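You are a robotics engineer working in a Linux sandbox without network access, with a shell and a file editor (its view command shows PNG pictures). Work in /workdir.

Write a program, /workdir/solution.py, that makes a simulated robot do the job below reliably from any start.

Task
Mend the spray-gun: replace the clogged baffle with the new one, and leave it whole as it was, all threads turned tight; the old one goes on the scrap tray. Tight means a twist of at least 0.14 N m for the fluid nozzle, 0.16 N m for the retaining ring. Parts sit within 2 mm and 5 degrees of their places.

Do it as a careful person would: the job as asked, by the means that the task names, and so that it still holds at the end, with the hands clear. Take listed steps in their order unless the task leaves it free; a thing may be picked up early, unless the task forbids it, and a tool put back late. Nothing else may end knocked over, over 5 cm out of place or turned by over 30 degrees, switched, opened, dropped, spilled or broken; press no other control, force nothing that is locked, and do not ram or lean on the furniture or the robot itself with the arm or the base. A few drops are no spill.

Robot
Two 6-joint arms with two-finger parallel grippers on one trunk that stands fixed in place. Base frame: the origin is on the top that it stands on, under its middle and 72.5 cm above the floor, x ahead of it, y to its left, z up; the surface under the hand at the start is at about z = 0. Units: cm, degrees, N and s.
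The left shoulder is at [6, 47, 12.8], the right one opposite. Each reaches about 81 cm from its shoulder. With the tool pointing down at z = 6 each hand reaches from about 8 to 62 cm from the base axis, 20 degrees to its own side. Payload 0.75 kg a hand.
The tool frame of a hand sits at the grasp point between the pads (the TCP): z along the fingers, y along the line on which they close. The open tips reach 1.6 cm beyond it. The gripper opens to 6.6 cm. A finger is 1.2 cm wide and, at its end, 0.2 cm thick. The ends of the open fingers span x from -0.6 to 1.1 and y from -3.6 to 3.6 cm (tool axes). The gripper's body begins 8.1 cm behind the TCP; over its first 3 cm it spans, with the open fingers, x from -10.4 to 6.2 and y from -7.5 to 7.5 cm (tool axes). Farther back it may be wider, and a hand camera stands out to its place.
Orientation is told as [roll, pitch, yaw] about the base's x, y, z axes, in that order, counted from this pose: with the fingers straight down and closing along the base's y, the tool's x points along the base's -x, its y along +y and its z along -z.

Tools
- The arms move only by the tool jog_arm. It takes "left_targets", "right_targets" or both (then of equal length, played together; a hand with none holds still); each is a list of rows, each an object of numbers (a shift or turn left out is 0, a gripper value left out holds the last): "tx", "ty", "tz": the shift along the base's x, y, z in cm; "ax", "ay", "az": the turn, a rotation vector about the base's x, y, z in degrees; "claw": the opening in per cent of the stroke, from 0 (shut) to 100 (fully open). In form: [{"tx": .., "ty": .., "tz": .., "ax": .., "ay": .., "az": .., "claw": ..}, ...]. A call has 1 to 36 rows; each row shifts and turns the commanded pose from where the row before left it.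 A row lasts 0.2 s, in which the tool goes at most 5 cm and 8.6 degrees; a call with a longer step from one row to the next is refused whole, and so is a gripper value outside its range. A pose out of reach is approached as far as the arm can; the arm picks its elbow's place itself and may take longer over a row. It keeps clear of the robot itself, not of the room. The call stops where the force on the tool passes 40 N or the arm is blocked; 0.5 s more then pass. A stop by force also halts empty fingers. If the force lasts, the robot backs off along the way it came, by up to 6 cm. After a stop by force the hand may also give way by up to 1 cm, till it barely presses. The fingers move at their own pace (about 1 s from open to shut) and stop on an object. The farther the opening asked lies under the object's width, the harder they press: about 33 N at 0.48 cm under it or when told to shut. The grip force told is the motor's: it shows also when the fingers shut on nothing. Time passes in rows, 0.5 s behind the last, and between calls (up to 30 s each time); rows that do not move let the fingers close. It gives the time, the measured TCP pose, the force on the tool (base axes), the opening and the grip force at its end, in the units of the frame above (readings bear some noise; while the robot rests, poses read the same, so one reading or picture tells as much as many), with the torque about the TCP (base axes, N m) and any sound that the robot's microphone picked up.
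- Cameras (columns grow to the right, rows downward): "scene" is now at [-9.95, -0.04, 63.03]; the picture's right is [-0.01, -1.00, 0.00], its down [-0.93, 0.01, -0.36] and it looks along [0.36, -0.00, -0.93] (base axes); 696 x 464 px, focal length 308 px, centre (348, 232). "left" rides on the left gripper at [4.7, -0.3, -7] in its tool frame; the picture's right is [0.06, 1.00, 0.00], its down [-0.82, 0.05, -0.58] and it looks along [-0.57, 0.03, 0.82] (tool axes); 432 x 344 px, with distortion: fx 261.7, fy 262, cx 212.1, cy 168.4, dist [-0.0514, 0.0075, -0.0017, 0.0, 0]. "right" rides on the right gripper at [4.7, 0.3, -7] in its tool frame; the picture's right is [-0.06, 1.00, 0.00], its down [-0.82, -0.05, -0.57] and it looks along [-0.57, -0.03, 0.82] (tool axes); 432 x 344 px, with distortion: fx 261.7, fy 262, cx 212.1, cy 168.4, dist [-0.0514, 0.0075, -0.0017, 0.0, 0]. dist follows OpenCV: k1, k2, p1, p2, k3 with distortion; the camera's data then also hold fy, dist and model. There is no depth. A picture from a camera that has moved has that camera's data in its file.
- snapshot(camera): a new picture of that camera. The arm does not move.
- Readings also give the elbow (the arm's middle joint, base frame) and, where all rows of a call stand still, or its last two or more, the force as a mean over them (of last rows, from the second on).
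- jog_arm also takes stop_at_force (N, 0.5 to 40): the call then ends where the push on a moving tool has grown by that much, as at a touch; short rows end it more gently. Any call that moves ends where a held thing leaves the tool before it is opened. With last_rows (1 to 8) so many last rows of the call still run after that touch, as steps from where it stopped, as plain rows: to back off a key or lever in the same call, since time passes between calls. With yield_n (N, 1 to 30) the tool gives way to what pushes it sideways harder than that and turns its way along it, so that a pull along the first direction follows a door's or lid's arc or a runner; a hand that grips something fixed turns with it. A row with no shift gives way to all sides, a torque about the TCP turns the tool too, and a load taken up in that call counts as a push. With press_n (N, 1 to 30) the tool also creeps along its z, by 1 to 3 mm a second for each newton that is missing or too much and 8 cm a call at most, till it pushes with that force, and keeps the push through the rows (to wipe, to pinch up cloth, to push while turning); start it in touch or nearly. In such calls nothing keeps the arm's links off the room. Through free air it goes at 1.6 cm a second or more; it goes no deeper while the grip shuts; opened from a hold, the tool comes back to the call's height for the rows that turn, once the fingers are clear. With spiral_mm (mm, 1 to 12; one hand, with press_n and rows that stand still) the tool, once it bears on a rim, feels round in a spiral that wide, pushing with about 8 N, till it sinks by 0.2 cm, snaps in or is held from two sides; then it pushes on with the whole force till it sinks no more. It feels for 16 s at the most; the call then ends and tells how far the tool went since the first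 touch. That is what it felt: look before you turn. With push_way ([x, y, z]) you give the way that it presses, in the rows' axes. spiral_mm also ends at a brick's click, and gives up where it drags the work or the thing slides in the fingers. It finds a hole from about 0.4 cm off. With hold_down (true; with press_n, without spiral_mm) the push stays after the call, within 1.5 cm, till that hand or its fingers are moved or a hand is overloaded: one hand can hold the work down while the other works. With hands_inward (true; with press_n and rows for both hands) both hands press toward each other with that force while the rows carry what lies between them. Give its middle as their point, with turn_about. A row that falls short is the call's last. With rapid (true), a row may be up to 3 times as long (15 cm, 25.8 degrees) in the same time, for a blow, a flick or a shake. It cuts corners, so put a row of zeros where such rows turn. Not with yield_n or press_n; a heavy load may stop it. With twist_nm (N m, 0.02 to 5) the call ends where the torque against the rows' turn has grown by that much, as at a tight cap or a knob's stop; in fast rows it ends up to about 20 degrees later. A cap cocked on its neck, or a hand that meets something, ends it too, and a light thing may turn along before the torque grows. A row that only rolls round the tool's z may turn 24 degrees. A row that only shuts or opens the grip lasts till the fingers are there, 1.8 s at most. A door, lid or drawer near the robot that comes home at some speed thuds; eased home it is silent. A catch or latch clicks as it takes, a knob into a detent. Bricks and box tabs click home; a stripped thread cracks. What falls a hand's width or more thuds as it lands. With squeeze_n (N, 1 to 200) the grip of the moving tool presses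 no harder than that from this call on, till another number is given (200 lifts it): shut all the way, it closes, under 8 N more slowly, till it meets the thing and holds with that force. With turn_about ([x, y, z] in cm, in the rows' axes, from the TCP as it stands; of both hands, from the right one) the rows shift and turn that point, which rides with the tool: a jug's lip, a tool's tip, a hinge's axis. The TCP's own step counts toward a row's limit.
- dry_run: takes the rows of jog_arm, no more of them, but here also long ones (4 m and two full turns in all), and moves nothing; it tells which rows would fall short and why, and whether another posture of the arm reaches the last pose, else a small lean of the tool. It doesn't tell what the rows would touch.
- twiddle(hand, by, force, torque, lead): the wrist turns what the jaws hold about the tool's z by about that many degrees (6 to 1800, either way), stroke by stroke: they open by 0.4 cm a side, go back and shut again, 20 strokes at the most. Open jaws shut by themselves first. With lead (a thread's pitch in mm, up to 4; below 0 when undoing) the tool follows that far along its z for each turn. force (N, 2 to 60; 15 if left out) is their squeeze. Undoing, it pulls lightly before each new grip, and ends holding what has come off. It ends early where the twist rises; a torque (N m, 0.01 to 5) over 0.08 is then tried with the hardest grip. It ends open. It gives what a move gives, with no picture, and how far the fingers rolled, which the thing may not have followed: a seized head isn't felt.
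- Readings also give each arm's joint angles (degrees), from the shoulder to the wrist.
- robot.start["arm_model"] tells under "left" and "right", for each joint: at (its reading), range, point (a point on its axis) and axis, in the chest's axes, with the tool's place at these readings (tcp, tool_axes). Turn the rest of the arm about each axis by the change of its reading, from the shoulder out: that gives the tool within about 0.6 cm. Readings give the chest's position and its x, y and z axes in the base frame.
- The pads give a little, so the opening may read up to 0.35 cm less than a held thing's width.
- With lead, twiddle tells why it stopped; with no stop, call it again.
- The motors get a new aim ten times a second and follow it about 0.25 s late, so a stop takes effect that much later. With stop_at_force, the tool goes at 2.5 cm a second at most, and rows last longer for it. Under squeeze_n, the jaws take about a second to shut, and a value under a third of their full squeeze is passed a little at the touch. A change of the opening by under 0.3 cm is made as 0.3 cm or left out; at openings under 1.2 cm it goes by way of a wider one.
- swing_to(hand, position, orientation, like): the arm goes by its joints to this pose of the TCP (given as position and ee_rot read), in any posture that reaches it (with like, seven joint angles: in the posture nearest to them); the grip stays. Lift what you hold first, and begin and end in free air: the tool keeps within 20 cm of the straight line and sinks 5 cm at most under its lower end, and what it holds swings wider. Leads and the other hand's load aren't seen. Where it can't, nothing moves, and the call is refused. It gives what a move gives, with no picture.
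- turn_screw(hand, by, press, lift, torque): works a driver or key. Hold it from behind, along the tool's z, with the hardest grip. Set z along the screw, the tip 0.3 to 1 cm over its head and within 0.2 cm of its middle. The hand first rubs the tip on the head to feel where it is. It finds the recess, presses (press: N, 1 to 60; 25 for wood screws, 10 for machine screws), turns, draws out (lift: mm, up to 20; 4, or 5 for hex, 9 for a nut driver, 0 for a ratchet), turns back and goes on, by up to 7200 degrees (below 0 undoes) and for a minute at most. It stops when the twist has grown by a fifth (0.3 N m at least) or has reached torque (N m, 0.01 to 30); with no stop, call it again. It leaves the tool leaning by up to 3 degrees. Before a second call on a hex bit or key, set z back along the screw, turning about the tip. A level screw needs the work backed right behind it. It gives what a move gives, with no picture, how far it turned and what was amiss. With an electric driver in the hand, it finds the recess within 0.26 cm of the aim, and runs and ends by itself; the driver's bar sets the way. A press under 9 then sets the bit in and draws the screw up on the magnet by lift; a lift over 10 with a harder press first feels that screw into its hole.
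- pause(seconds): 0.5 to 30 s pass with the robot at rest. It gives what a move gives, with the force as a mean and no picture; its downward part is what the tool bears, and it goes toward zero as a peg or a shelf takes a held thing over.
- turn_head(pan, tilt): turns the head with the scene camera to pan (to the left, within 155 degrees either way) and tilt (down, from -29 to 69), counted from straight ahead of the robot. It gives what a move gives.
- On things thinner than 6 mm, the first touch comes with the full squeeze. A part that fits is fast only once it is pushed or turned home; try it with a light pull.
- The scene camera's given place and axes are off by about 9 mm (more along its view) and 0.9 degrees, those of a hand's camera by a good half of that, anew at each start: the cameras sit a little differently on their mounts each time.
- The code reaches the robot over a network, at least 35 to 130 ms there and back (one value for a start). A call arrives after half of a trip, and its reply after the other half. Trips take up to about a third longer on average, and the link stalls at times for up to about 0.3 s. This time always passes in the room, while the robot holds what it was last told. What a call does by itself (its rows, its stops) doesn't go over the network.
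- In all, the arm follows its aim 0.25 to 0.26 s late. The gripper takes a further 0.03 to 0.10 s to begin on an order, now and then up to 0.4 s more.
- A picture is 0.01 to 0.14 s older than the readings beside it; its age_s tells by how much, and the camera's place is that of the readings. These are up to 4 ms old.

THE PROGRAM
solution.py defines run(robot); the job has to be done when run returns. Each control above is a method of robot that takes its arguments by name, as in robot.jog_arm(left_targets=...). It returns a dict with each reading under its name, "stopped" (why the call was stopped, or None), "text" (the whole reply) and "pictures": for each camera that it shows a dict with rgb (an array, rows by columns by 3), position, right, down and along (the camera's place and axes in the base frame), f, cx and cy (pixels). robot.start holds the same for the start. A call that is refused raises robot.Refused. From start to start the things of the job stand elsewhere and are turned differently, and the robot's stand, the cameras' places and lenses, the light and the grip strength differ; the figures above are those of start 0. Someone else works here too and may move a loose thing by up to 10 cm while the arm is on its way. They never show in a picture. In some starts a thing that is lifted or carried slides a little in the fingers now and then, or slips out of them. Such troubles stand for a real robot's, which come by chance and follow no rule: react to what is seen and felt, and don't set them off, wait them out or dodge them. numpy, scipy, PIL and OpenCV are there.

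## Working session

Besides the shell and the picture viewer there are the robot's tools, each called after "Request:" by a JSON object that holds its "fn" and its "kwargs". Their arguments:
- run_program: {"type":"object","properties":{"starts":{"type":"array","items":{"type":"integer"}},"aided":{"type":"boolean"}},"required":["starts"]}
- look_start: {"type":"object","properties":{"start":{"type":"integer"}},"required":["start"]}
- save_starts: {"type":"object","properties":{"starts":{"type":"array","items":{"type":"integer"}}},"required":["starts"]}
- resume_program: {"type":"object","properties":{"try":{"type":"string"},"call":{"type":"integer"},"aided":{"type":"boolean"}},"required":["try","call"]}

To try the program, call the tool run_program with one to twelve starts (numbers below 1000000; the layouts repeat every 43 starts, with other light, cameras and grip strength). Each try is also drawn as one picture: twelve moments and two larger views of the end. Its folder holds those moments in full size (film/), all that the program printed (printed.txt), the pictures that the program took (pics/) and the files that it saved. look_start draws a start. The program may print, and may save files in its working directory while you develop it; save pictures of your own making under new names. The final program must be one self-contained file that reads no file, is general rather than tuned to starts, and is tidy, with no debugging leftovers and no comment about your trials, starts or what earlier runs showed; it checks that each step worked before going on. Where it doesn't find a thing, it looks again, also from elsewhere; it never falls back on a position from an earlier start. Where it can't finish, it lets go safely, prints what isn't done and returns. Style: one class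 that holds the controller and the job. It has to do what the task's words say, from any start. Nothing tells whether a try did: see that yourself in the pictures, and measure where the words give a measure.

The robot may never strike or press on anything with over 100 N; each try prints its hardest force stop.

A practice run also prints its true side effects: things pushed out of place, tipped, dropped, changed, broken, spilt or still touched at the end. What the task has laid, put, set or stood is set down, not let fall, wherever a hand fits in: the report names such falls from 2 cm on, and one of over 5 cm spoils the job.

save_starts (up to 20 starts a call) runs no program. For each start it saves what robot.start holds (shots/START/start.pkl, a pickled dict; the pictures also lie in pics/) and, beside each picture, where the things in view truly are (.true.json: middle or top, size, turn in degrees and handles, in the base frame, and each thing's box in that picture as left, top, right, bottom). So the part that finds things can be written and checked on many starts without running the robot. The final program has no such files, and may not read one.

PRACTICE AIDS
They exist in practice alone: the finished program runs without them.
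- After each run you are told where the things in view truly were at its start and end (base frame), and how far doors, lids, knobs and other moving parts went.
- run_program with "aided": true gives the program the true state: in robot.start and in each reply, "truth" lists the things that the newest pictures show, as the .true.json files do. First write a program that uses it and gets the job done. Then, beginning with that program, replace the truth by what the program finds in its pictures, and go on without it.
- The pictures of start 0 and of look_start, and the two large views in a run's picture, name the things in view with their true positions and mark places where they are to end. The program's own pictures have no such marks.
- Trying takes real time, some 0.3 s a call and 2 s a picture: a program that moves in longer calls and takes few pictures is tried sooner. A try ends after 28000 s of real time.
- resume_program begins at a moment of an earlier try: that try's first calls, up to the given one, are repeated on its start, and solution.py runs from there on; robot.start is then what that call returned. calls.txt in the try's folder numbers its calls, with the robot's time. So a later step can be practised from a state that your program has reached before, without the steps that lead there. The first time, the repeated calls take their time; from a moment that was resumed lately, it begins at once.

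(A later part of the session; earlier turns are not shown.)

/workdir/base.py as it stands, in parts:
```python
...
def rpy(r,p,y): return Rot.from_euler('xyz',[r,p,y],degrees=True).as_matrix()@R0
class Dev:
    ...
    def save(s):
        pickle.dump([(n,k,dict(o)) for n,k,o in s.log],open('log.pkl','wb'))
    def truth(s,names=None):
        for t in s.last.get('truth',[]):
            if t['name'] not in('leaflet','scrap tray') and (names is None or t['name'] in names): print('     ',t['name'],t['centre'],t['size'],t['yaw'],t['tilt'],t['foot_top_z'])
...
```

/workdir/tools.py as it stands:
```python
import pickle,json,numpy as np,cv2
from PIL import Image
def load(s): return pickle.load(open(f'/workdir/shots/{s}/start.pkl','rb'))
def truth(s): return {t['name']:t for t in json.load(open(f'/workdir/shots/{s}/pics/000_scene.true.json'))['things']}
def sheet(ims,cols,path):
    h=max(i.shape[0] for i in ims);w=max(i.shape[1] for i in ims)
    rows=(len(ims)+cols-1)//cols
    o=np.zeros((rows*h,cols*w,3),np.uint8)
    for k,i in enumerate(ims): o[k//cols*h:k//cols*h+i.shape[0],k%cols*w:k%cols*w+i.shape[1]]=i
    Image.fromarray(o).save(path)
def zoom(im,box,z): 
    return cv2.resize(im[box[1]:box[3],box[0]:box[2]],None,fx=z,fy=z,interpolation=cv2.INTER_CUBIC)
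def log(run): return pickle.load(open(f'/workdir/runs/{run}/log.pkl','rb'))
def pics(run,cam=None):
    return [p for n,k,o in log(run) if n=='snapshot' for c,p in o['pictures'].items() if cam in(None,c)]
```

View /workdir/tmp/a.png

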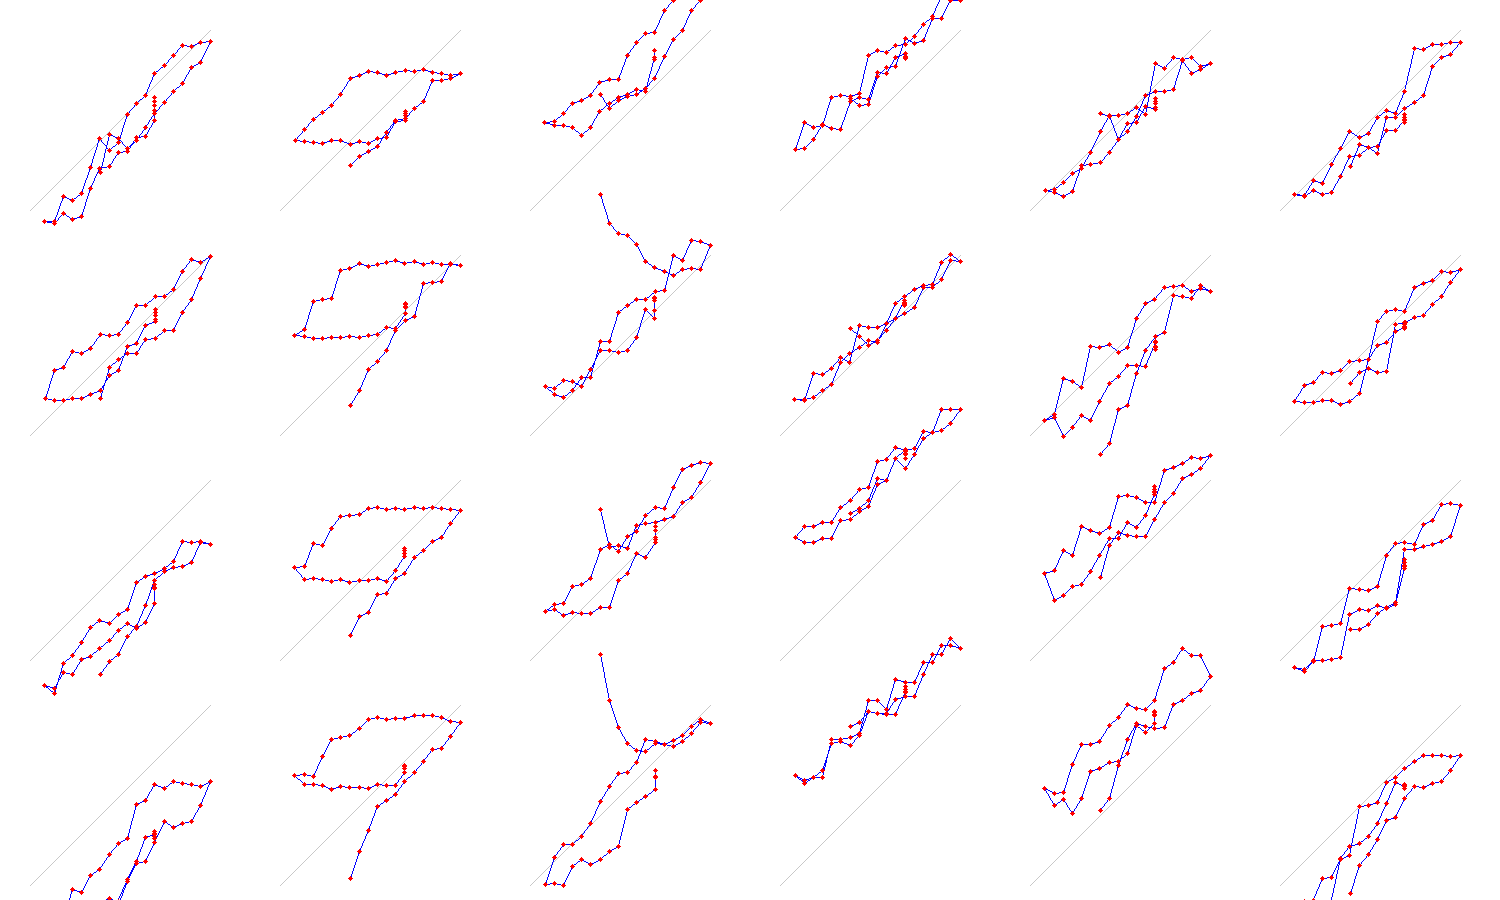

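View /workdir/tmp/b.png

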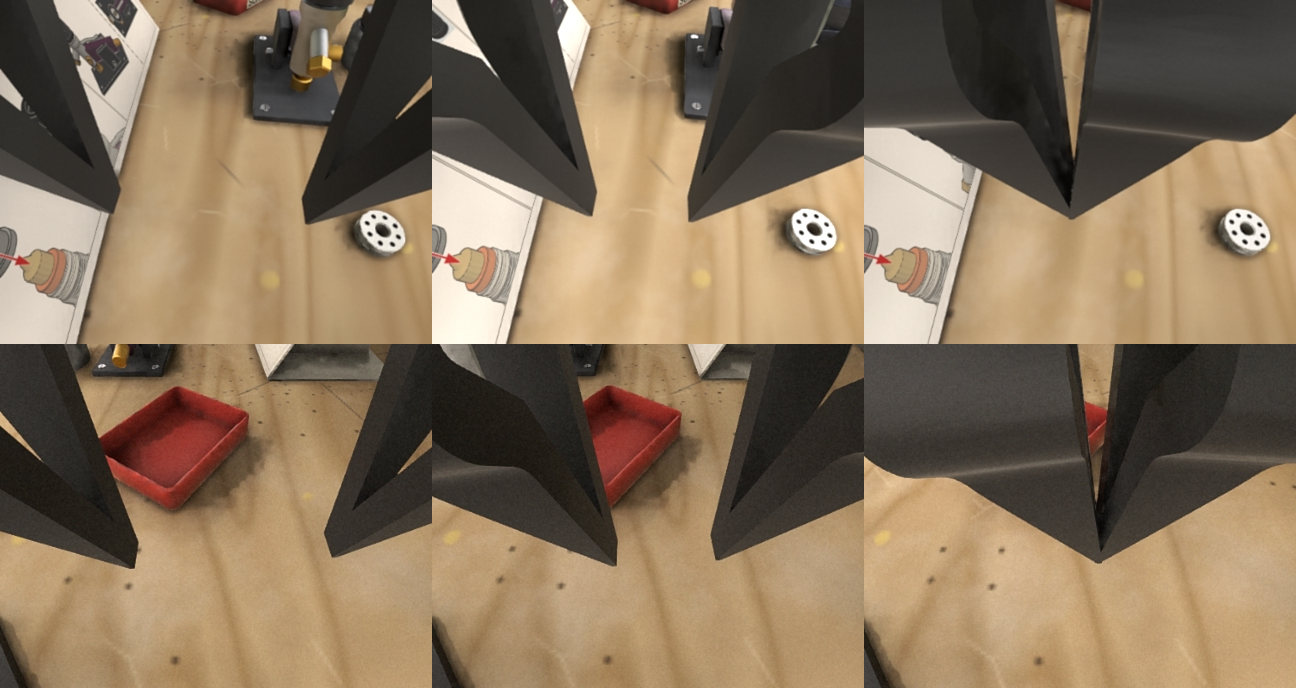

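```bash
cd /workdir; cat > an2.py <<'E'
from tools import *
np.set_printoptions(precision=2,suppress=True,linewidth=200)
def back(p,uv,z):
    K=np.array([[p['f'],0,p['cx']],[0,p.get('fy',p['f']),p['cy']],[0,0,1]])
    n=cv2.undistortPoints(np.array([[uv]],float),K,np.array(p.get('dist',np.zeros(5)),float))[0,0]
    d=n[0]*p['right']+n[1]*p['down']+p['along']
    return p['position']+d*(z-p['position'][2])/d[2]
p=load(0)['pictures']['scene']
for uv in [(670,1060),(1008,1062),(1002,888),(693,1040),(985,1037),(981,905)]: print(back(p,(120+uv[0]/4,uv[1]/4),.7)-[12,9,0])
print(back(p,(120+713/4,855/4),15.9)-[12,9,0])
P=pics('007_start0','left')
ims=[zoom(P[i]['rgb'][::-1,::-1],b,3) for i,b in ((19,(110,130,400,344)),(18,(120,120,320,334)),(22,(120,130,320,344)))]
Image.fromarray(np.hstack(ims)).save('tmp/a.png')
E
python3 an2.py
```

```text
[-5.01  3.47  0.7 ]
[ -5.23 -14.14   0.7 ]
[  4.61 -14.15   0.7 ]
[-3.94  2.33  0.7 ]
[ -3.87 -12.98   0.7 ]
[  3.61 -12.97   0.7 ]
[-0.28 -0.81 15.9 ]
```

View /workdir/tmp/a.png

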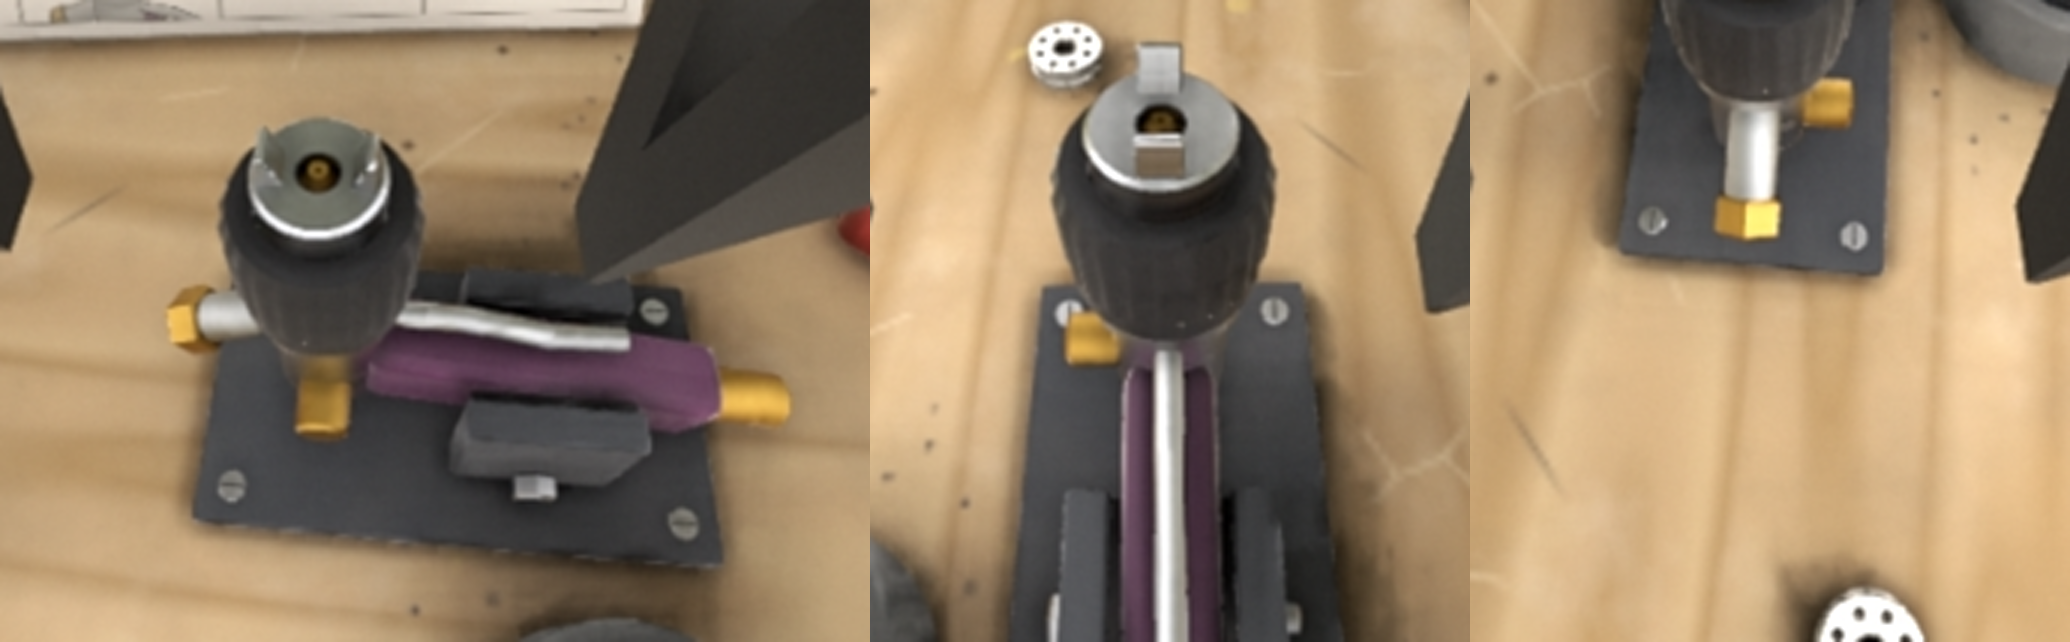

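```bash
cd /workdir; cat > an2.py <<'E'
from tools import *
st,rec,fing=pickle.load(open(f'runs/008_start0/rec.pkl','rb'))
g=lambda im:(255*(im/255.)**.6).astype(np.uint8)
Image.fromarray(np.vstack([g(zoom(fing[i][3]['rgb'],(60,110,380,230),5)) for i in (1,5)])).save('tmp/a.png')
E
python3 an2.py
```

```text
(no output)
```

View /workdir/tmp/a.png

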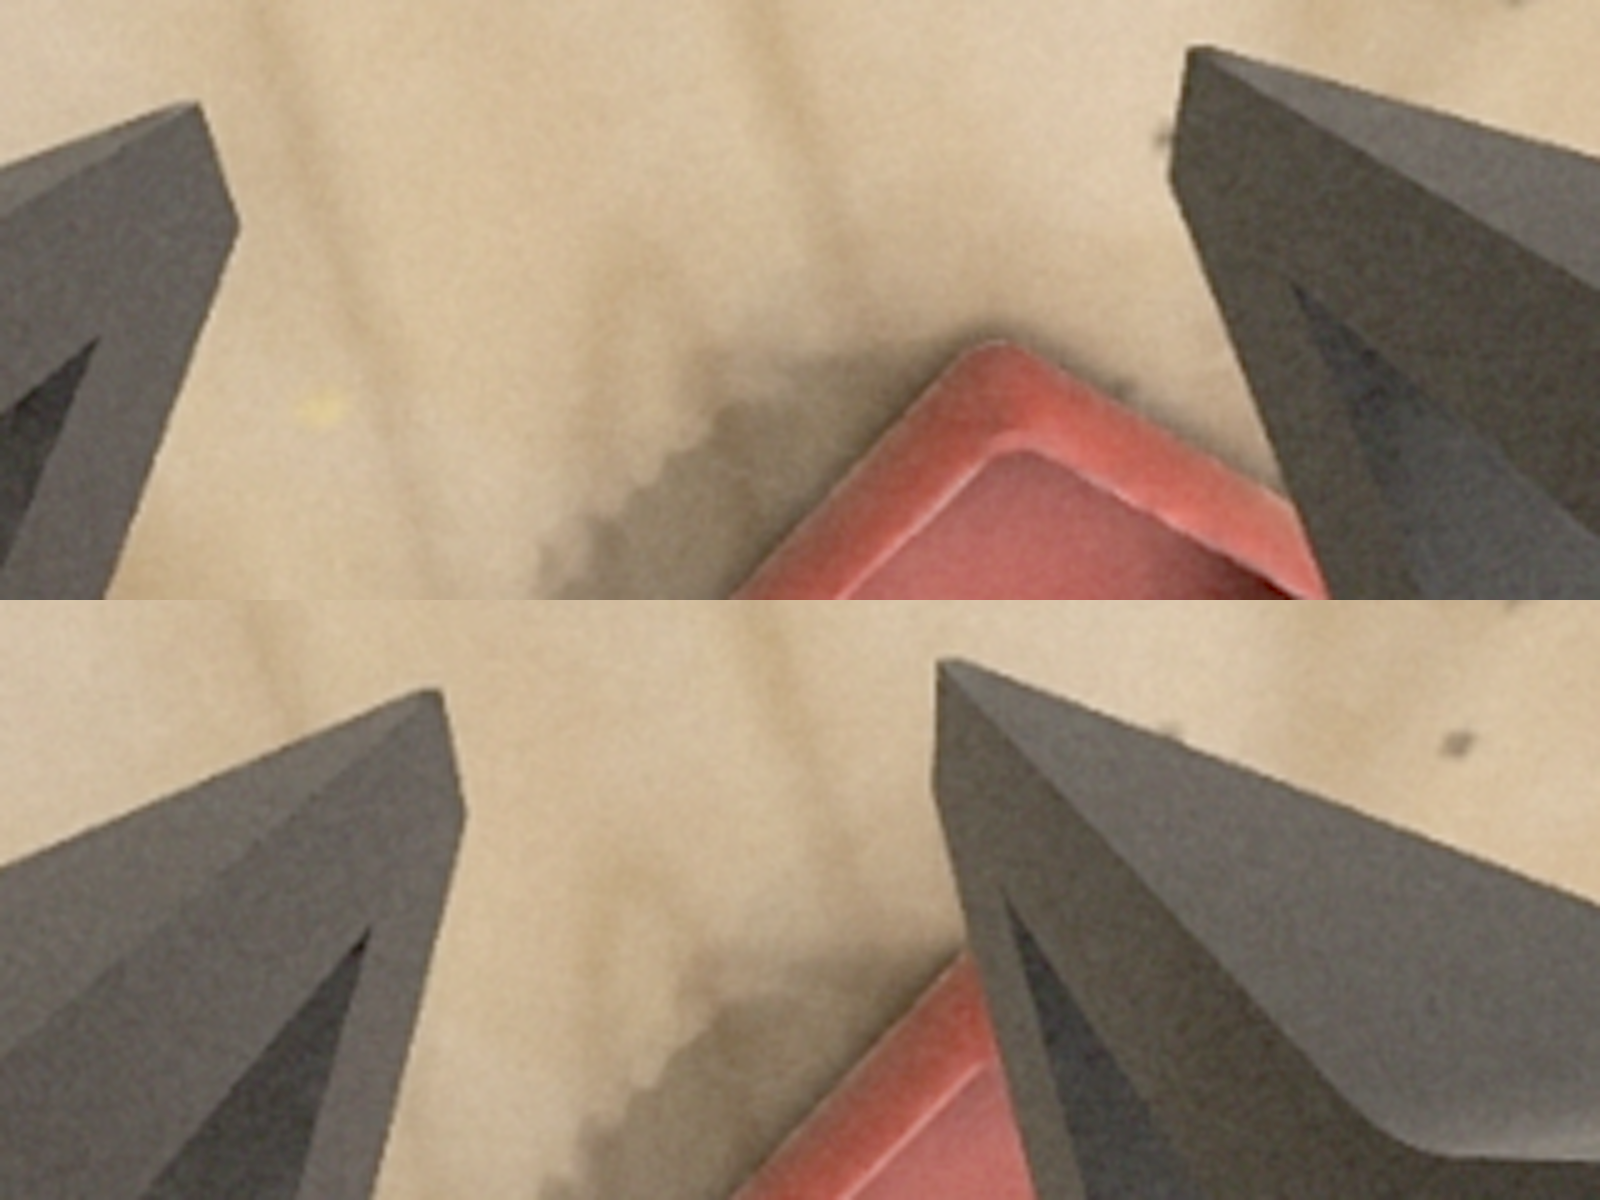

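```bash
cd /workdir; cat > vis.py <<'E'
import numpy as np, cv2
from scipy.optimize import least_squares
from scipy.spatial.transform import Rotation as Rot
from tools import *
from base import rpy
np.set_printoptions(precision=3,suppress=True,linewidth=200)
def mat(R,p):
    T=np.eye(4);T[:3,:3]=R;T[:3,3]=p;return T
def delta(x): return mat(cv2.Rodrigues(np.radians(np.asarray(x[3:6],float)))[0],x[:3])
def undelta(T): return np.r_[T[:3,3],np.degrees(cv2.Rodrigues(T[:3,:3])[0].ravel())]
inv=np.linalg.inv
def camT(p):
    U,_,V=np.linalg.svd(np.array([p['right'],p['down'],p['along']]).T); return mat(U@V,p['position'])
def ap(T,X): return X@T[:3,:3].T+T[:3,3]
def proj(p,X):
    x=X[:,0]/X[:,2];y=X[:,1]/X[:,2];k1,k2,p1,p2,k3=p.get('dist',np.zeros(5));r=x*x+y*y
    g=1+r*(k1+r*(k2+r*k3))
    return np.c_[(x*g+2*p1*x*y+p2*(r+2*x*x))*p['f']+p['cx'],(y*g+p1*(r+2*y*y)+2*p2*x*y)*p.get('fy',p['f'])+p['cy']]
def prep(p):
    if 'im' not in p: p['im']=cv2.GaussianBlur(np.sqrt(p['rgb'].astype(np.float32)/255),(0,0),.6)
    return p['im']
def search(p,uv,n,rng,pol=None):
    im=prep(p); s=np.arange(-rng-1,rng+1.01,.5); t=np.c_[-n[:,1],n[:,0]]
    pr=0
    for o in(-1,0,1):
        m=(uv[:,None]+s[None,:,None]*n[:,None]+o*t[:,None]).astype(np.float32)
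        pr=pr+cv2.remap(im,m[...,0],m[...,1],cv2.INTER_LINEAR,borderMode=cv2.BORDER_REPLICATE)/3
    g=pr[:,2:]-pr[:,:-2]; s=s[1:-1]
    e=np.linalg.norm(g,axis=2)/1.73
    if pol is not None:
        has=np.any(pol!=0,axis=1); e=np.where(has[:,None],np.maximum((g*pol[:,None]).sum(2),0),e)
    pk=(e[:,1:-1]>=e[:,2:])&(e[:,1:-1]>e[:,:-2])
    sc=pk*np.minimum(e[:,1:-1],.08+.3*e[:,1:-1])*np.exp(-.5*(s[1:-1]/(rng*.7))**2)
    k=sc.argmax(1)+1;i=np.arange(len(k));a,b,c=e[i,k-1],e[i,k],e[i,k+1]
    off=s[k]+.25*(a-c)/np.minimum(a-2*b+c,-1e-9)
    ok=sc.max(1)>0
    return np.where(ok,off,0),b*ok
def line(a,b,n,pol=(0,0,0),lo=0.,hi=1.):
    a=np.array(a,float);b=np.array(b,float);u=lo+(hi-lo)*(np.arange(n)+.5)/n
    return np.c_[a+u[:,None]*(b-a),np.tile((b-a)/np.linalg.norm(b-a),(n,1)),np.tile(pol,(n,1))]
def image_of(p,T,C):
    uv=proj(p,ap(T,C[:,:3])); t=proj(p,ap(T,C[:,:3]+.01*C[:,3:6]))-uv; t/=np.linalg.norm(t,axis=1)[:,None]+1e-12
    return uv,np.c_[-t[:,1],t[:,0]]
def inside(p,uv,m=4):
    h,w=p['rgb'].shape[:2]; return (uv[:,0]>m)&(uv[:,0]<w-1-m)&(uv[:,1]>m)&(uv[:,1]<h-1-m)
def draw(p,uv,box=None,z=3,col=None,flip=True,gam=.7):
    im=cv2.resize((255*(p['rgb']/255.)**gam).astype(np.uint8),None,fx=z,fy=z,interpolation=cv2.INTER_CUBIC)
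    for i,q in enumerate(uv): cv2.circle(im,tuple(int(v) for v in np.clip(((q+.5)*z-.5)*16,-1e6,1e6)),20,(0,255,0) if col is None else col[i],-1,cv2.LINE_AA,4)
    if flip: im=im[::-1,::-1]
    if box: im=im[box[1]*z:box[3]*z,box[0]*z:box[2]*z]
    return np.ascontiguousarray(im)
E
cat > fitf.py <<'E'
from vis import *
data=[]
for s in (0,1,4,12):
    st,rec,fing=pickle.load(open(f'runs/008_start{s}/rec.pkl','rb'))
    for h in('left','right'):
        F=[f for f in fing if f[0]==h]
        M=inv(mat(F[0][2][1],F[0][2][0]))@camT(F[0][3])
        data.append((M,[(f[1],f[3]) for f in F if f[1]>1]))
        print(s,h,M[:3,3],M[:3,2],M[:3,0],F[0][3]['f'],F[0][3]['cx'],F[0][3]['cy'],F[0][3]['dist'])
W=np.ones(3)/3
def model(a,gap):
    xa,y0,yb,xc,yc,xd,yd=a; out=[]
    for s in(1,-1):
        y=gap/2+y0
        A,B,B2,C,D=[np.array([x,s*(y+v),z]) for x,v,z in((-xa,0,1.6),(xa,0,1.6),(xa,yb,1.6),(xc,yc,-1.4),(-xd,yd,-2.4))]
        out+=[line(B2,C,16,-W*s,.08,.8),line(A,B,8,-W*s,.15,.85),line(D,A,16,-W*s,0,.95)]
    return np.vstack(out)
a=np.array([.55,0,.1,1.2,2.0,1.3,.2]); X=np.zeros((len(data),6))
for rng in (20,20,15,10,6,4,3,2,2):
    obs=[]
    for i,(M,F) in enumerate(data):
        for gap,p in F:
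            T=inv(M@delta(X[i]));C=model(a,gap);uv,n=image_of(p,T,C)
            off,e=search(p,uv,n,rng,C[:,6:]); obs.append((i,gap,p,uv+off[:,None]*n,n,(e>.03)&inside(p,uv)))
    def res(v):
        a=v[:7];X=v[7:].reshape(-1,6)
        r=[(((proj(p,ap(inv(data[i][0]@delta(X[i])),model(a,gap)[:,:3]))-t)*n).sum(1))[ok] for i,gap,p,t,n,ok in obs]
        return np.concatenate(r+[(X/np.array([.3,.3,.3,.3,.3,.3])).ravel()])
    r=least_squares(res,np.r_[a,X.ravel()],loss='soft_l1',f_scale=rng/6,max_nfev=8); a=r.x[:7];X=r.x[7:].reshape(-1,6)
    print(rng,a,np.median(np.abs(r.fun)),len(r.fun))
print(X, X.mean(0))
ims=[]
for i,k in ((0,0),(1,2),(4,1),(7,3)):
    M,F=data[i];gap,p=F[k];ims.append(draw(p,image_of(p,inv(M@delta(X[i])),model(a,gap))[0],(0,40,432,260),2))
sheet(ims,2,'tmp/a.png')
E
python3 fitf.py
```

```text
0 left [ 4.747 -0.359 -6.998] [-0.573  0.034  0.819] [0.059 0.998 0.001] 261.7 212.1 168.4 [-0.051  0.007 -0.002  0.     0.   ]
0 right [ 4.772  0.294 -6.963] [-0.575 -0.035  0.817] [-0.061  0.998  0.   ] 261.7 212.1 168.4 [-0.051  0.007 -0.002  0.     0.   ]
1 left [ 4.822 -0.314 -6.953] [-0.576  0.035  0.817] [ 0.059  0.998 -0.001] 261.7 212.1 168.4 [-0.051  0.007 -0.002  0.     0.   ]
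1 right [ 4.722  0.314 -6.971] [-0.573 -0.035  0.818] [-0.061  0.998 -0.   ] 261.7 212.1 168.4 [-0.051  0.007 -0.002  0.     0.   ]
4 left [ 4.835 -0.304 -6.966] [-0.574  0.035  0.818] [ 0.06   0.998 -0.   ] 261.7 212.1 168.4 [-0.051  0.007 -0.002  0.     0.   ]
4 right [ 4.731  0.362 -6.993] [-0.574 -0.034  0.818] [-0.06   0.998 -0.001] 261.7 212.1 168.4 [-0.051  0.007 -0.002  0.     0.   ]
12 left [ 4.76  -0.403 -6.948] [-0.573  0.035  0.819] [ 0.059  0.998 -0.001] 261.7 212.1 168.4 [-0.051  0.007 -0.002  0.     0.   ]
12 right [ 4.76   0.294 -6.951] [-0.575 -0.036  0.817] [-0.06   0.998  0.002] 261.7 212.1 168.4 [-0.051  0.007 -0.002  0.     0.   ]
20 [0.513 0.016 0.184 0.982 1.745 1.953 0.401] 0.7873682030261767 3198
20 [ 0.487 -0.002  0.256  0.974  1.789  2.032  0.458] 0.2626132546695314 3822
15 [ 0.495 -0.006  0.188  1.116  1.495  2.02   0.447] 0.13923950169057187 3819
10 [ 0.492 -0.004  0.182  1.106  1.504  1.958  0.417] 0.10294976866656907 3799
6 [ 0.491 -0.004  0.189  1.109  1.501  1.925  0.403] 0.08673960311985558 3782
4 [ 0.491 -0.004  0.192  1.111  1.494  1.914  0.399] 0.08232008608177034 3760
3 [ 0.491 -0.004  0.193  1.112  1.493  1.911  0.398] 0.08235886079020838 3759
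2 [ 0.491 -0.004  0.193  1.112  1.494  1.911  0.398] 0.08120618761830435 3755
2 [ 0.491 -0.004  0.194  1.112  1.493  1.91   0.398] 0.08021292995199361 3755
[[-0.345  0.051  0.607  0.087  0.367  0.183]
 [ 0.393  0.021  0.804 -0.007  0.55  -0.011]
 [-0.634  0.833  0.278  0.015  0.109  0.177]
 [-0.379  0.2   -0.425 -0.102 -0.762  0.05 ]
 [-0.256  0.663 -0.5    0.014 -0.    -0.189]
 [ 0.426 -0.823 -0.463 -0.123 -0.398  0.555]
 [ 0.385  0.397  0.684 -0.8    0.767 -0.398]
 [ 0.404 -0.057 -0.119  0.33   0.165  0.792]] [-0.001  0.161  0.108 -0.073  0.1    0.145]
```

View /workdir/tmp/a.png

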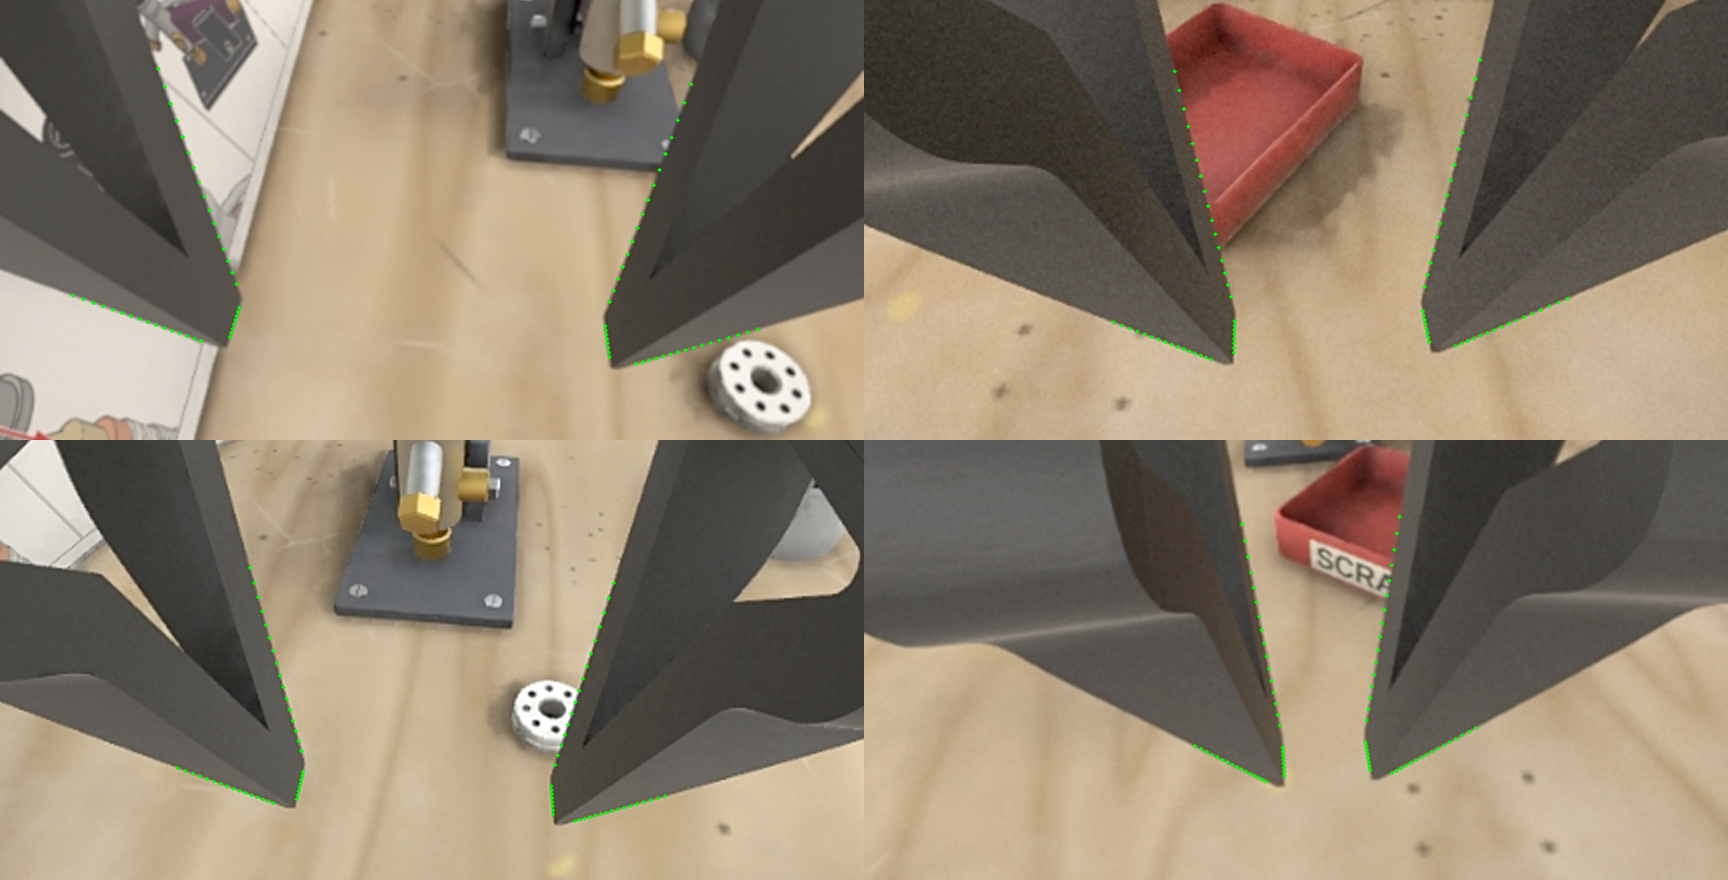

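```bash
cd /workdir; cat >> vis.py <<'E'
W=np.ones(3)/3
def circle(c,r,n,pol=(0,0,0),a0=0,a1=360):
    a=np.radians(a0+(a1-a0)*(np.arange(n)+.5)/n)
    return np.c_[c[0]+r*np.cos(a),c[1]+r*np.sin(a),np.full(n,c[2]),-np.sin(a),np.cos(a),np.zeros(n),np.tile(pol,(n,1))]
def rod(a,b,r,eye,n,pol=(0,0,0)):
    a=np.array(a,float);b=np.array(b,float);u=(b-a)/np.linalg.norm(b-a);v=eye-a;v=v-u*(v@u);d=np.linalg.norm(v);v/=d;w=np.cross(u,v)
    c=min(r/d,.999);s=np.sqrt(1-c*c)
    return np.vstack([line(a+r*(c*v+s*w),b+r*(c*v+s*w),n,pol),line(b+r*(c*v-s*w),a+r*(c*v-s*w),n,pol)])
def ring_pts(r,z,c=(0,0)): return circle((c[0],c[1],z),r,16)[:,:3]
def box_pts(lo,hi): return np.array([[x,y,z] for x in(lo[0],hi[0]) for y in(lo[1],hi[1]) for z in(lo[2],hi[2])],float)
def hidden(p,uv,hulls,grow=3):
    m=np.zeros(p['rgb'].shape[:2],np.uint8)
    for X in hulls:
        X=X[X[:,2]>.5]
        if len(X)<3: continue
        q=np.c_[X[:,0]/X[:,2]*p['f']+p['cx'],X[:,1]/X[:,2]*p['f']+p['cy']]
        H=cv2.convexHull(np.clip(q,-3000,3000).astype(np.int32)); cv2.fillConvexPoly(m,H,1); cv2.polylines(m,[H],True,1,2*grow)
    i=np.clip(np.round(uv).astype(int),0,[m.shape[1]-1,m.shape[0]-1]); return m[i[:,1],i[:,0]]>0
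def finger_hulls(gap):
    y=gap/2
    return [np.array([[x,s*(y+v),z] for x,v,z in((-.49,0,1.6),(.49,0,1.6),(.49,.2,1.6),(1.11,1.5,-1.4),(-1.91,.4,-2.4),(-3.3,.8,-6.4),(1.9,4,-2.5),(1.9,.8,-5),(-3,4,-5))]) for s in(1,-1)]
E
cat > fitg.py <<'E'
from vis import *
mounts={0:[-0.345,0.051,0.607,0.087,0.367,0.183],1:[-0.634,0.833,0.278,0.015,0.109,0.177],4:[-0.256,0.663,-0.5,0.014,0,-0.189],12:[0.385,0.397,0.684,-0.8,0.767,-0.398]}
data=[]
for s in (0,1,4,12):
    st=load(s); g=truth(s)['air cap']['centre']; G=mat(np.eye(3),[g[0],g[1],0])
    M=inv(mat(rpy(*st['left_ee_rot']),st['left_position']))@camT(st['pictures']['left'])
    for k,p in enumerate(pics(f'007_start{s}','left')):
        data.append(dict(s=s,k=k,p=p,tool=inv(G)@camT(p)@inv(M),M=M@delta(mounts[s])))
names='px y0 y1 h sx sy0 sy1 sz sr cr hr rr'.split()
a=np.array([5,4,-14,.7,3.8,2.8,-12.8,.8,.45,1.5,.5,2.35])
WOOD=np.array([.6,.4,0])
def model(a,eye):
    px,y0,y1,h,sx,sy0,sy1,sz,sr,cr,hr,rr=a; low=[];
    cs=[(px,y1),(px,y0),(-px,y0),(-px,y1)]
    for i in range(4):
        A=np.array(cs[i]);B=np.array(cs[(i+1)%4]);o=np.array([B[1]-A[1],A[0]-B[0]])
        z=0 if (eye[:2]-A)@o>0 else h
        low.append(line([*A,z],[*B,z],(36,20)[i%2],WOOD,.03,.97))
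    low+=[circle((x,y,sz),sr,8,-W) for x in(sx,-sx) for y in(sy0,sy1)]
    top=[circle((0,0,15.9),cr,14,-W,-55,55),circle((0,0,15.9),cr,14,-W,125,235),circle((0,0,15.9),hr,4,W,-40,40),circle((0,0,15.9),hr,4,W,140,220),rod((0,0,11.6),(0,0,14.2),rr,eye,8)]
    return np.vstack(low),np.vstack(top)
HULLS=[np.vstack([ring_pts(2.4,10.8),ring_pts(2.4,14.7),ring_pts(1.5,16.8)]),np.vstack([ring_pts(1.7,3),ring_pts(2,11)]),box_pts((-1.5,-16,3),(1.5,0,8)),box_pts((-1,0,5),(1,6,9)),box_pts((-3.5,-1,4),(0,1,6.5)),box_pts((-3.2,-11.5,0.7),(3.2,-5.5,6))]
def setup(d,a):
    Tc=d['tool']@delta(d['x'])@d['M']; T=inv(Tc); low,top=model(a,Tc[:3,3]); C=np.vstack([low,top]); p=d['p']
    uv,n=image_of(p,T,C); ok=inside(p,uv)&~hidden(p,uv,[ap(inv(d['M']),H) for H in finger_hulls(6.6)])
    ok[:len(low)]&=~hidden(p,uv[:len(low)],[ap(T,H) for H in HULLS])
    return C,uv,n,ok,Tc[:3,3]
def refine(d,a,rngs):
    for rng in rngs:
        C,uv,n,ok,eye=setup(d,a); off,e=search(d['p'],uv,n,rng,C[:,6:]); vis=ok.copy(); ok=ok&(e>.02); t=uv+off[:,None]*n
        f=lambda x:((proj(d['p'],ap(inv(d['tool']@delta(x)@d['M']),C[:,:3]))-t)*n).sum(1)[ok]
        x=d['x'].copy(); r=f(x); J=np.array([(f(x+1e-3*v)-r)/1e-3 for v in np.eye(6)]).T; P=np.diag(1/np.array([1,1,1,4,4,4.])**2); dx=np.zeros(6)
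        for i in range(5):
            w=1/(1+((r+J@dx)/(rng/4))**2); dx=-np.linalg.solve(J.T@(w[:,None]*J)+P,J.T@(w*r)+P@x)
        d['x']=x+dx
    d['obs']=(t,n,ok,eye); return (np.exp(-(off/.8)**2)*np.minimum(e/.05,1))[vis].sum()/max(vis.sum(),60)
if __name__=='__main__':
    rg=np.random.default_rng(0)
    for d in data:
        best=(-1,)
        prev=[e['x'] for e in data if e['s']==d['s'] and 'sc' in e and e['sc']>.4][-2:]
        for x in prev+[rg.normal(size=6)*[.3,.3,.3,2,2,2] for i in range(4 if prev else 25)]:
            d['x']=x.copy(); sc=refine(d,a,(16,12,8,5,3,2))
            if sc>best[0]: best=(sc,d['x'])
        d['sc'],d['x']=best
    for it in range(4):
        for d in data: d['sc']=refine(d,a,(3,2))
        H=np.zeros((len(a),len(a)));b=np.zeros(len(a))
        for d in data:
            if d['sc']<.35: continue
            t,n,ok,eye=d['obs']
            f=lambda v:((proj(d['p'],ap(inv(d['tool']@delta(v[:6])@d['M']),np.vstack(model(v[6:],eye))[:,:3]))-t)*n).sum(1)[ok]
            v=np.r_[d['x'],a];r=f(v);J=np.array([(f(v+1e-3*u)-r)/1e-3 for u in np.eye(len(v))]).T;w=1/(1+(r/.5)**2)
            A=J.T@(w[:,None]*J);g=J.T@(w*r);S=A[6:,:6]@inv(A[:6,:6]+1e-3*np.eye(6));H+=A[6:,6:]-S@A[:6,6:];b+=g[6:]-S@g[:6]
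        a=a-np.linalg.solve(H+np.eye(len(a))*30,b); print(dict(zip(names,a.round(3).tolist())))
    for d in data:
        d['sc']=refine(d,a,(3,2)); T=d['tool']@delta(d['x']); E=T[:3,:3]@d['tool'][:3,:3].T
        if d['s'] in(0,4) or d['k'] in(0,13,15,17): print(d['s'],d['k'],round(d['sc'],2),T[:3,3]-d['tool'][:3,3],np.degrees(cv2.Rodrigues(E)[0].ravel()))
    ims=[]
    for i in (0,15,19,23*2+13,23*3+18,23*3+20):
        d=data[i];C,uv,n,ok,eye=setup(d,a);ims.append(draw(d['p'],uv[ok],(100,94,370,344),2))
    sheet(ims,3,'tmp/a.png'); pickle.dump([(d['s'],d['k'],d['x']) for d in data],open('tmp/x.pkl','wb'))
E
time python3 fitg.py
```

```text
{'px': 4.992, 'y0': 4.119, 'y1': -13.841, 'h': 0.8, 'sx': 3.807, 'sy0': 2.873, 'sy1': -12.669, 'sz': 0.814, 'sr': 0.481, 'cr': 1.504, 'hr': 0.486, 'rr': 2.362}
{'px': 4.99, 'y0': 4.213, 'y1': -13.715, 'h': 0.875, 'sx': 3.814, 'sy0': 2.953, 'sy1': -12.568, 'sz': 0.849, 'sr': 0.491, 'cr': 1.511, 'hr': 0.48, 'rr': 2.377}
{'px': 4.993, 'y0': 4.287, 'y1': -13.628, 'h': 0.944, 'sx': 3.822, 'sy0': 3.021, 'sy1': -12.504, 'sz': 0.878, 'sr': 0.496, 'cr': 1.521, 'hr': 0.48, 'rr': 2.394}
{'px': 5.001, 'y0': 4.362, 'y1': -13.563, 'h': 1.013, 'sx': 3.834, 'sy0': 3.093, 'sy1': -12.465, 'sz': 0.906, 'sr': 0.498, 'cr': 1.534, 'hr': 0.482, 'rr': 2.416}
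0 0 0.67 [-0.144  0.491  0.483] [-0.474  1.495  1.14 ]
0 1 0.67 [-0.151  0.489  0.461] [-0.513  1.514  1.136]
0 2 0.67 [-0.184  0.418  0.441] [-0.374  1.46   1.429]
0 3 0.69 [-0.165  0.468  0.468] [-0.506  1.428  1.246]
0 4 0.7 [-0.157  0.476  0.461] [-0.474  1.52   1.113]
0 5 0.68 [-0.142  0.457  0.428] [-0.436  1.54   1.066]
0 6 0.66 [-0.185  0.434  0.454] [-0.407  1.483  1.309]
0 7 0.66 [-0.127  0.494  0.48 ] [-0.479  1.638  0.875]
0 8 0.66 [-0.195  0.46   0.425] [-0.457  1.409  1.668]
0 9 0.63 [-0.165  0.491  0.485] [-0.476  1.488  1.327]
0 10 0.68 [-0.151  0.493  0.497] [-0.446  1.467  1.21 ]
0 11 0.67 [-0.171  0.472  0.447] [-0.4    1.418  1.347]
0 12 0.67 [-0.16   0.48   0.466] [-0.47   1.512  1.212]
0 13 0.59 [-0.148  0.466  0.466] [-0.441  1.444  1.363]
0 14 0.41 [-0.415  0.234  0.424] [-0.996  1.179  2.575]
0 15 0.47 [-0.737 -0.418  0.288] [ 5.223 -4.325  4.502]
0 16 0.57 [-0.259 -0.264  0.343] [-1.209  1.697  0.133]
0 17 0.58 [-0.013 -0.326  0.502] [-1.854  1.237  1.5  ]
0 18 0.65 [ 0.077 -0.435  0.648] [-0.841  1.115  1.572]
0 19 0.49 [-0.408 -0.119  0.391] [-0.622  1.382  2.679]
0 20 0.58 [-0.391  0.376  0.406] [-0.848  1.695  1.021]
0 21 0.58 [-0.196  0.544  0.482] [-0.751  1.481  1.558]
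0 22 0.64 [-0.199  0.438  0.428] [-0.529  1.258  1.295]
0 23 0.69 [-0.163  0.505  0.411] [-0.411  1.32   1.305]
1 0 0.62 [-0.181  0.599  0.104] [0.123 1.092 0.901]
1 13 0.62 [-0.126  0.611  0.108] [0.094 1.225 0.954]
1 15 0.64 [-0.543  0.152  0.194] [-0.207  1.361  0.732]
1 17 0.65 [-0.043 -0.324  0.175] [0.024 1.579 4.542]
4 0 0.72 [-0.449 -0.364  0.336] [-1.934 -0.643  3.453]
4 1 0.73 [-0.484 -0.396  0.313] [-1.959 -0.628  3.104]
4 2 0.75 [-0.485 -0.402  0.313] [-1.901 -0.678  3.155]
4 3 0.75 [-0.497 -0.402  0.313] [-1.96  -0.706  3.213]
4 4 0.75 [-0.48  -0.388  0.311] [-1.981 -0.556  3.169]
4 5 0.78 [-0.49  -0.37   0.284] [-1.93  -0.59   3.165]
4 6 0.74 [-0.478 -0.377  0.356] [-2.026 -0.555  3.143]
4 7 0.74 [-0.495 -0.374  0.319] [-1.981 -0.566  3.207]
4 8 0.72 [-0.437 -0.366  0.31 ] [-1.897 -0.749  3.191]
4 9 0.75 [-0.482 -0.381  0.319] [-1.938 -0.65   3.154]
4 10 0.75 [-0.476 -0.403  0.332] [-2.044 -0.603  3.271]
4 11 0.74 [-0.5   -0.396  0.276] [-1.95  -0.588  3.199]
4 12 0.74 [-0.492 -0.367  0.304] [-1.986 -0.584  3.186]
4 13 0.76 [-0.527 -0.332  0.374] [-2.161 -0.521  3.197]
4 14 0.37 [ 0.901 -0.568  0.872] [-2.303  4.806  3.158]
4 15 0.18 [0.383 0.456 0.746] [-2.691  1.897 -2.266]
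4 16 0.22 [-0.356  0.078  0.694] [ 1.701 -5.321  3.83 ]
4 17 0.62 [-0.48  -1.421  0.444] [-2.879 -0.705  2.786]
4 18 0.65 [-0.514 -1.349  0.388] [-2.597 -0.634  3.051]
4 19 0.48 [ 1.363  0.431 -0.089] [-5.767  5.806  2.96 ]
4 20 0.61 [-0.954 -0.552  0.37 ] [-2.417 -0.168  3.087]
4 21 0.62 [-0.473 -0.354  0.405] [-2.176 -0.73   3.233]
4 22 0.75 [-0.508 -0.396  0.116] [-2.204 -1.274  2.981]
4 23 0.73 [-0.479 -0.296  0.092] [-1.717 -1.     2.948]
12 0 0.63 [0.403 0.884 0.249] [ 2.051 -0.718  0.413]
12 13 0.59 [0.401 0.853 0.241] [ 1.988 -0.8    0.348]
12 15 0.63 [0.043 0.26  0.246] [ 2.001 -0.714  2.768]
12 17 0.67 [0.572 0.065 0.285] [-0.408 -0.964  0.795]
real	0m16.389s
user	0m16.172s
sys	0m0.221s
```

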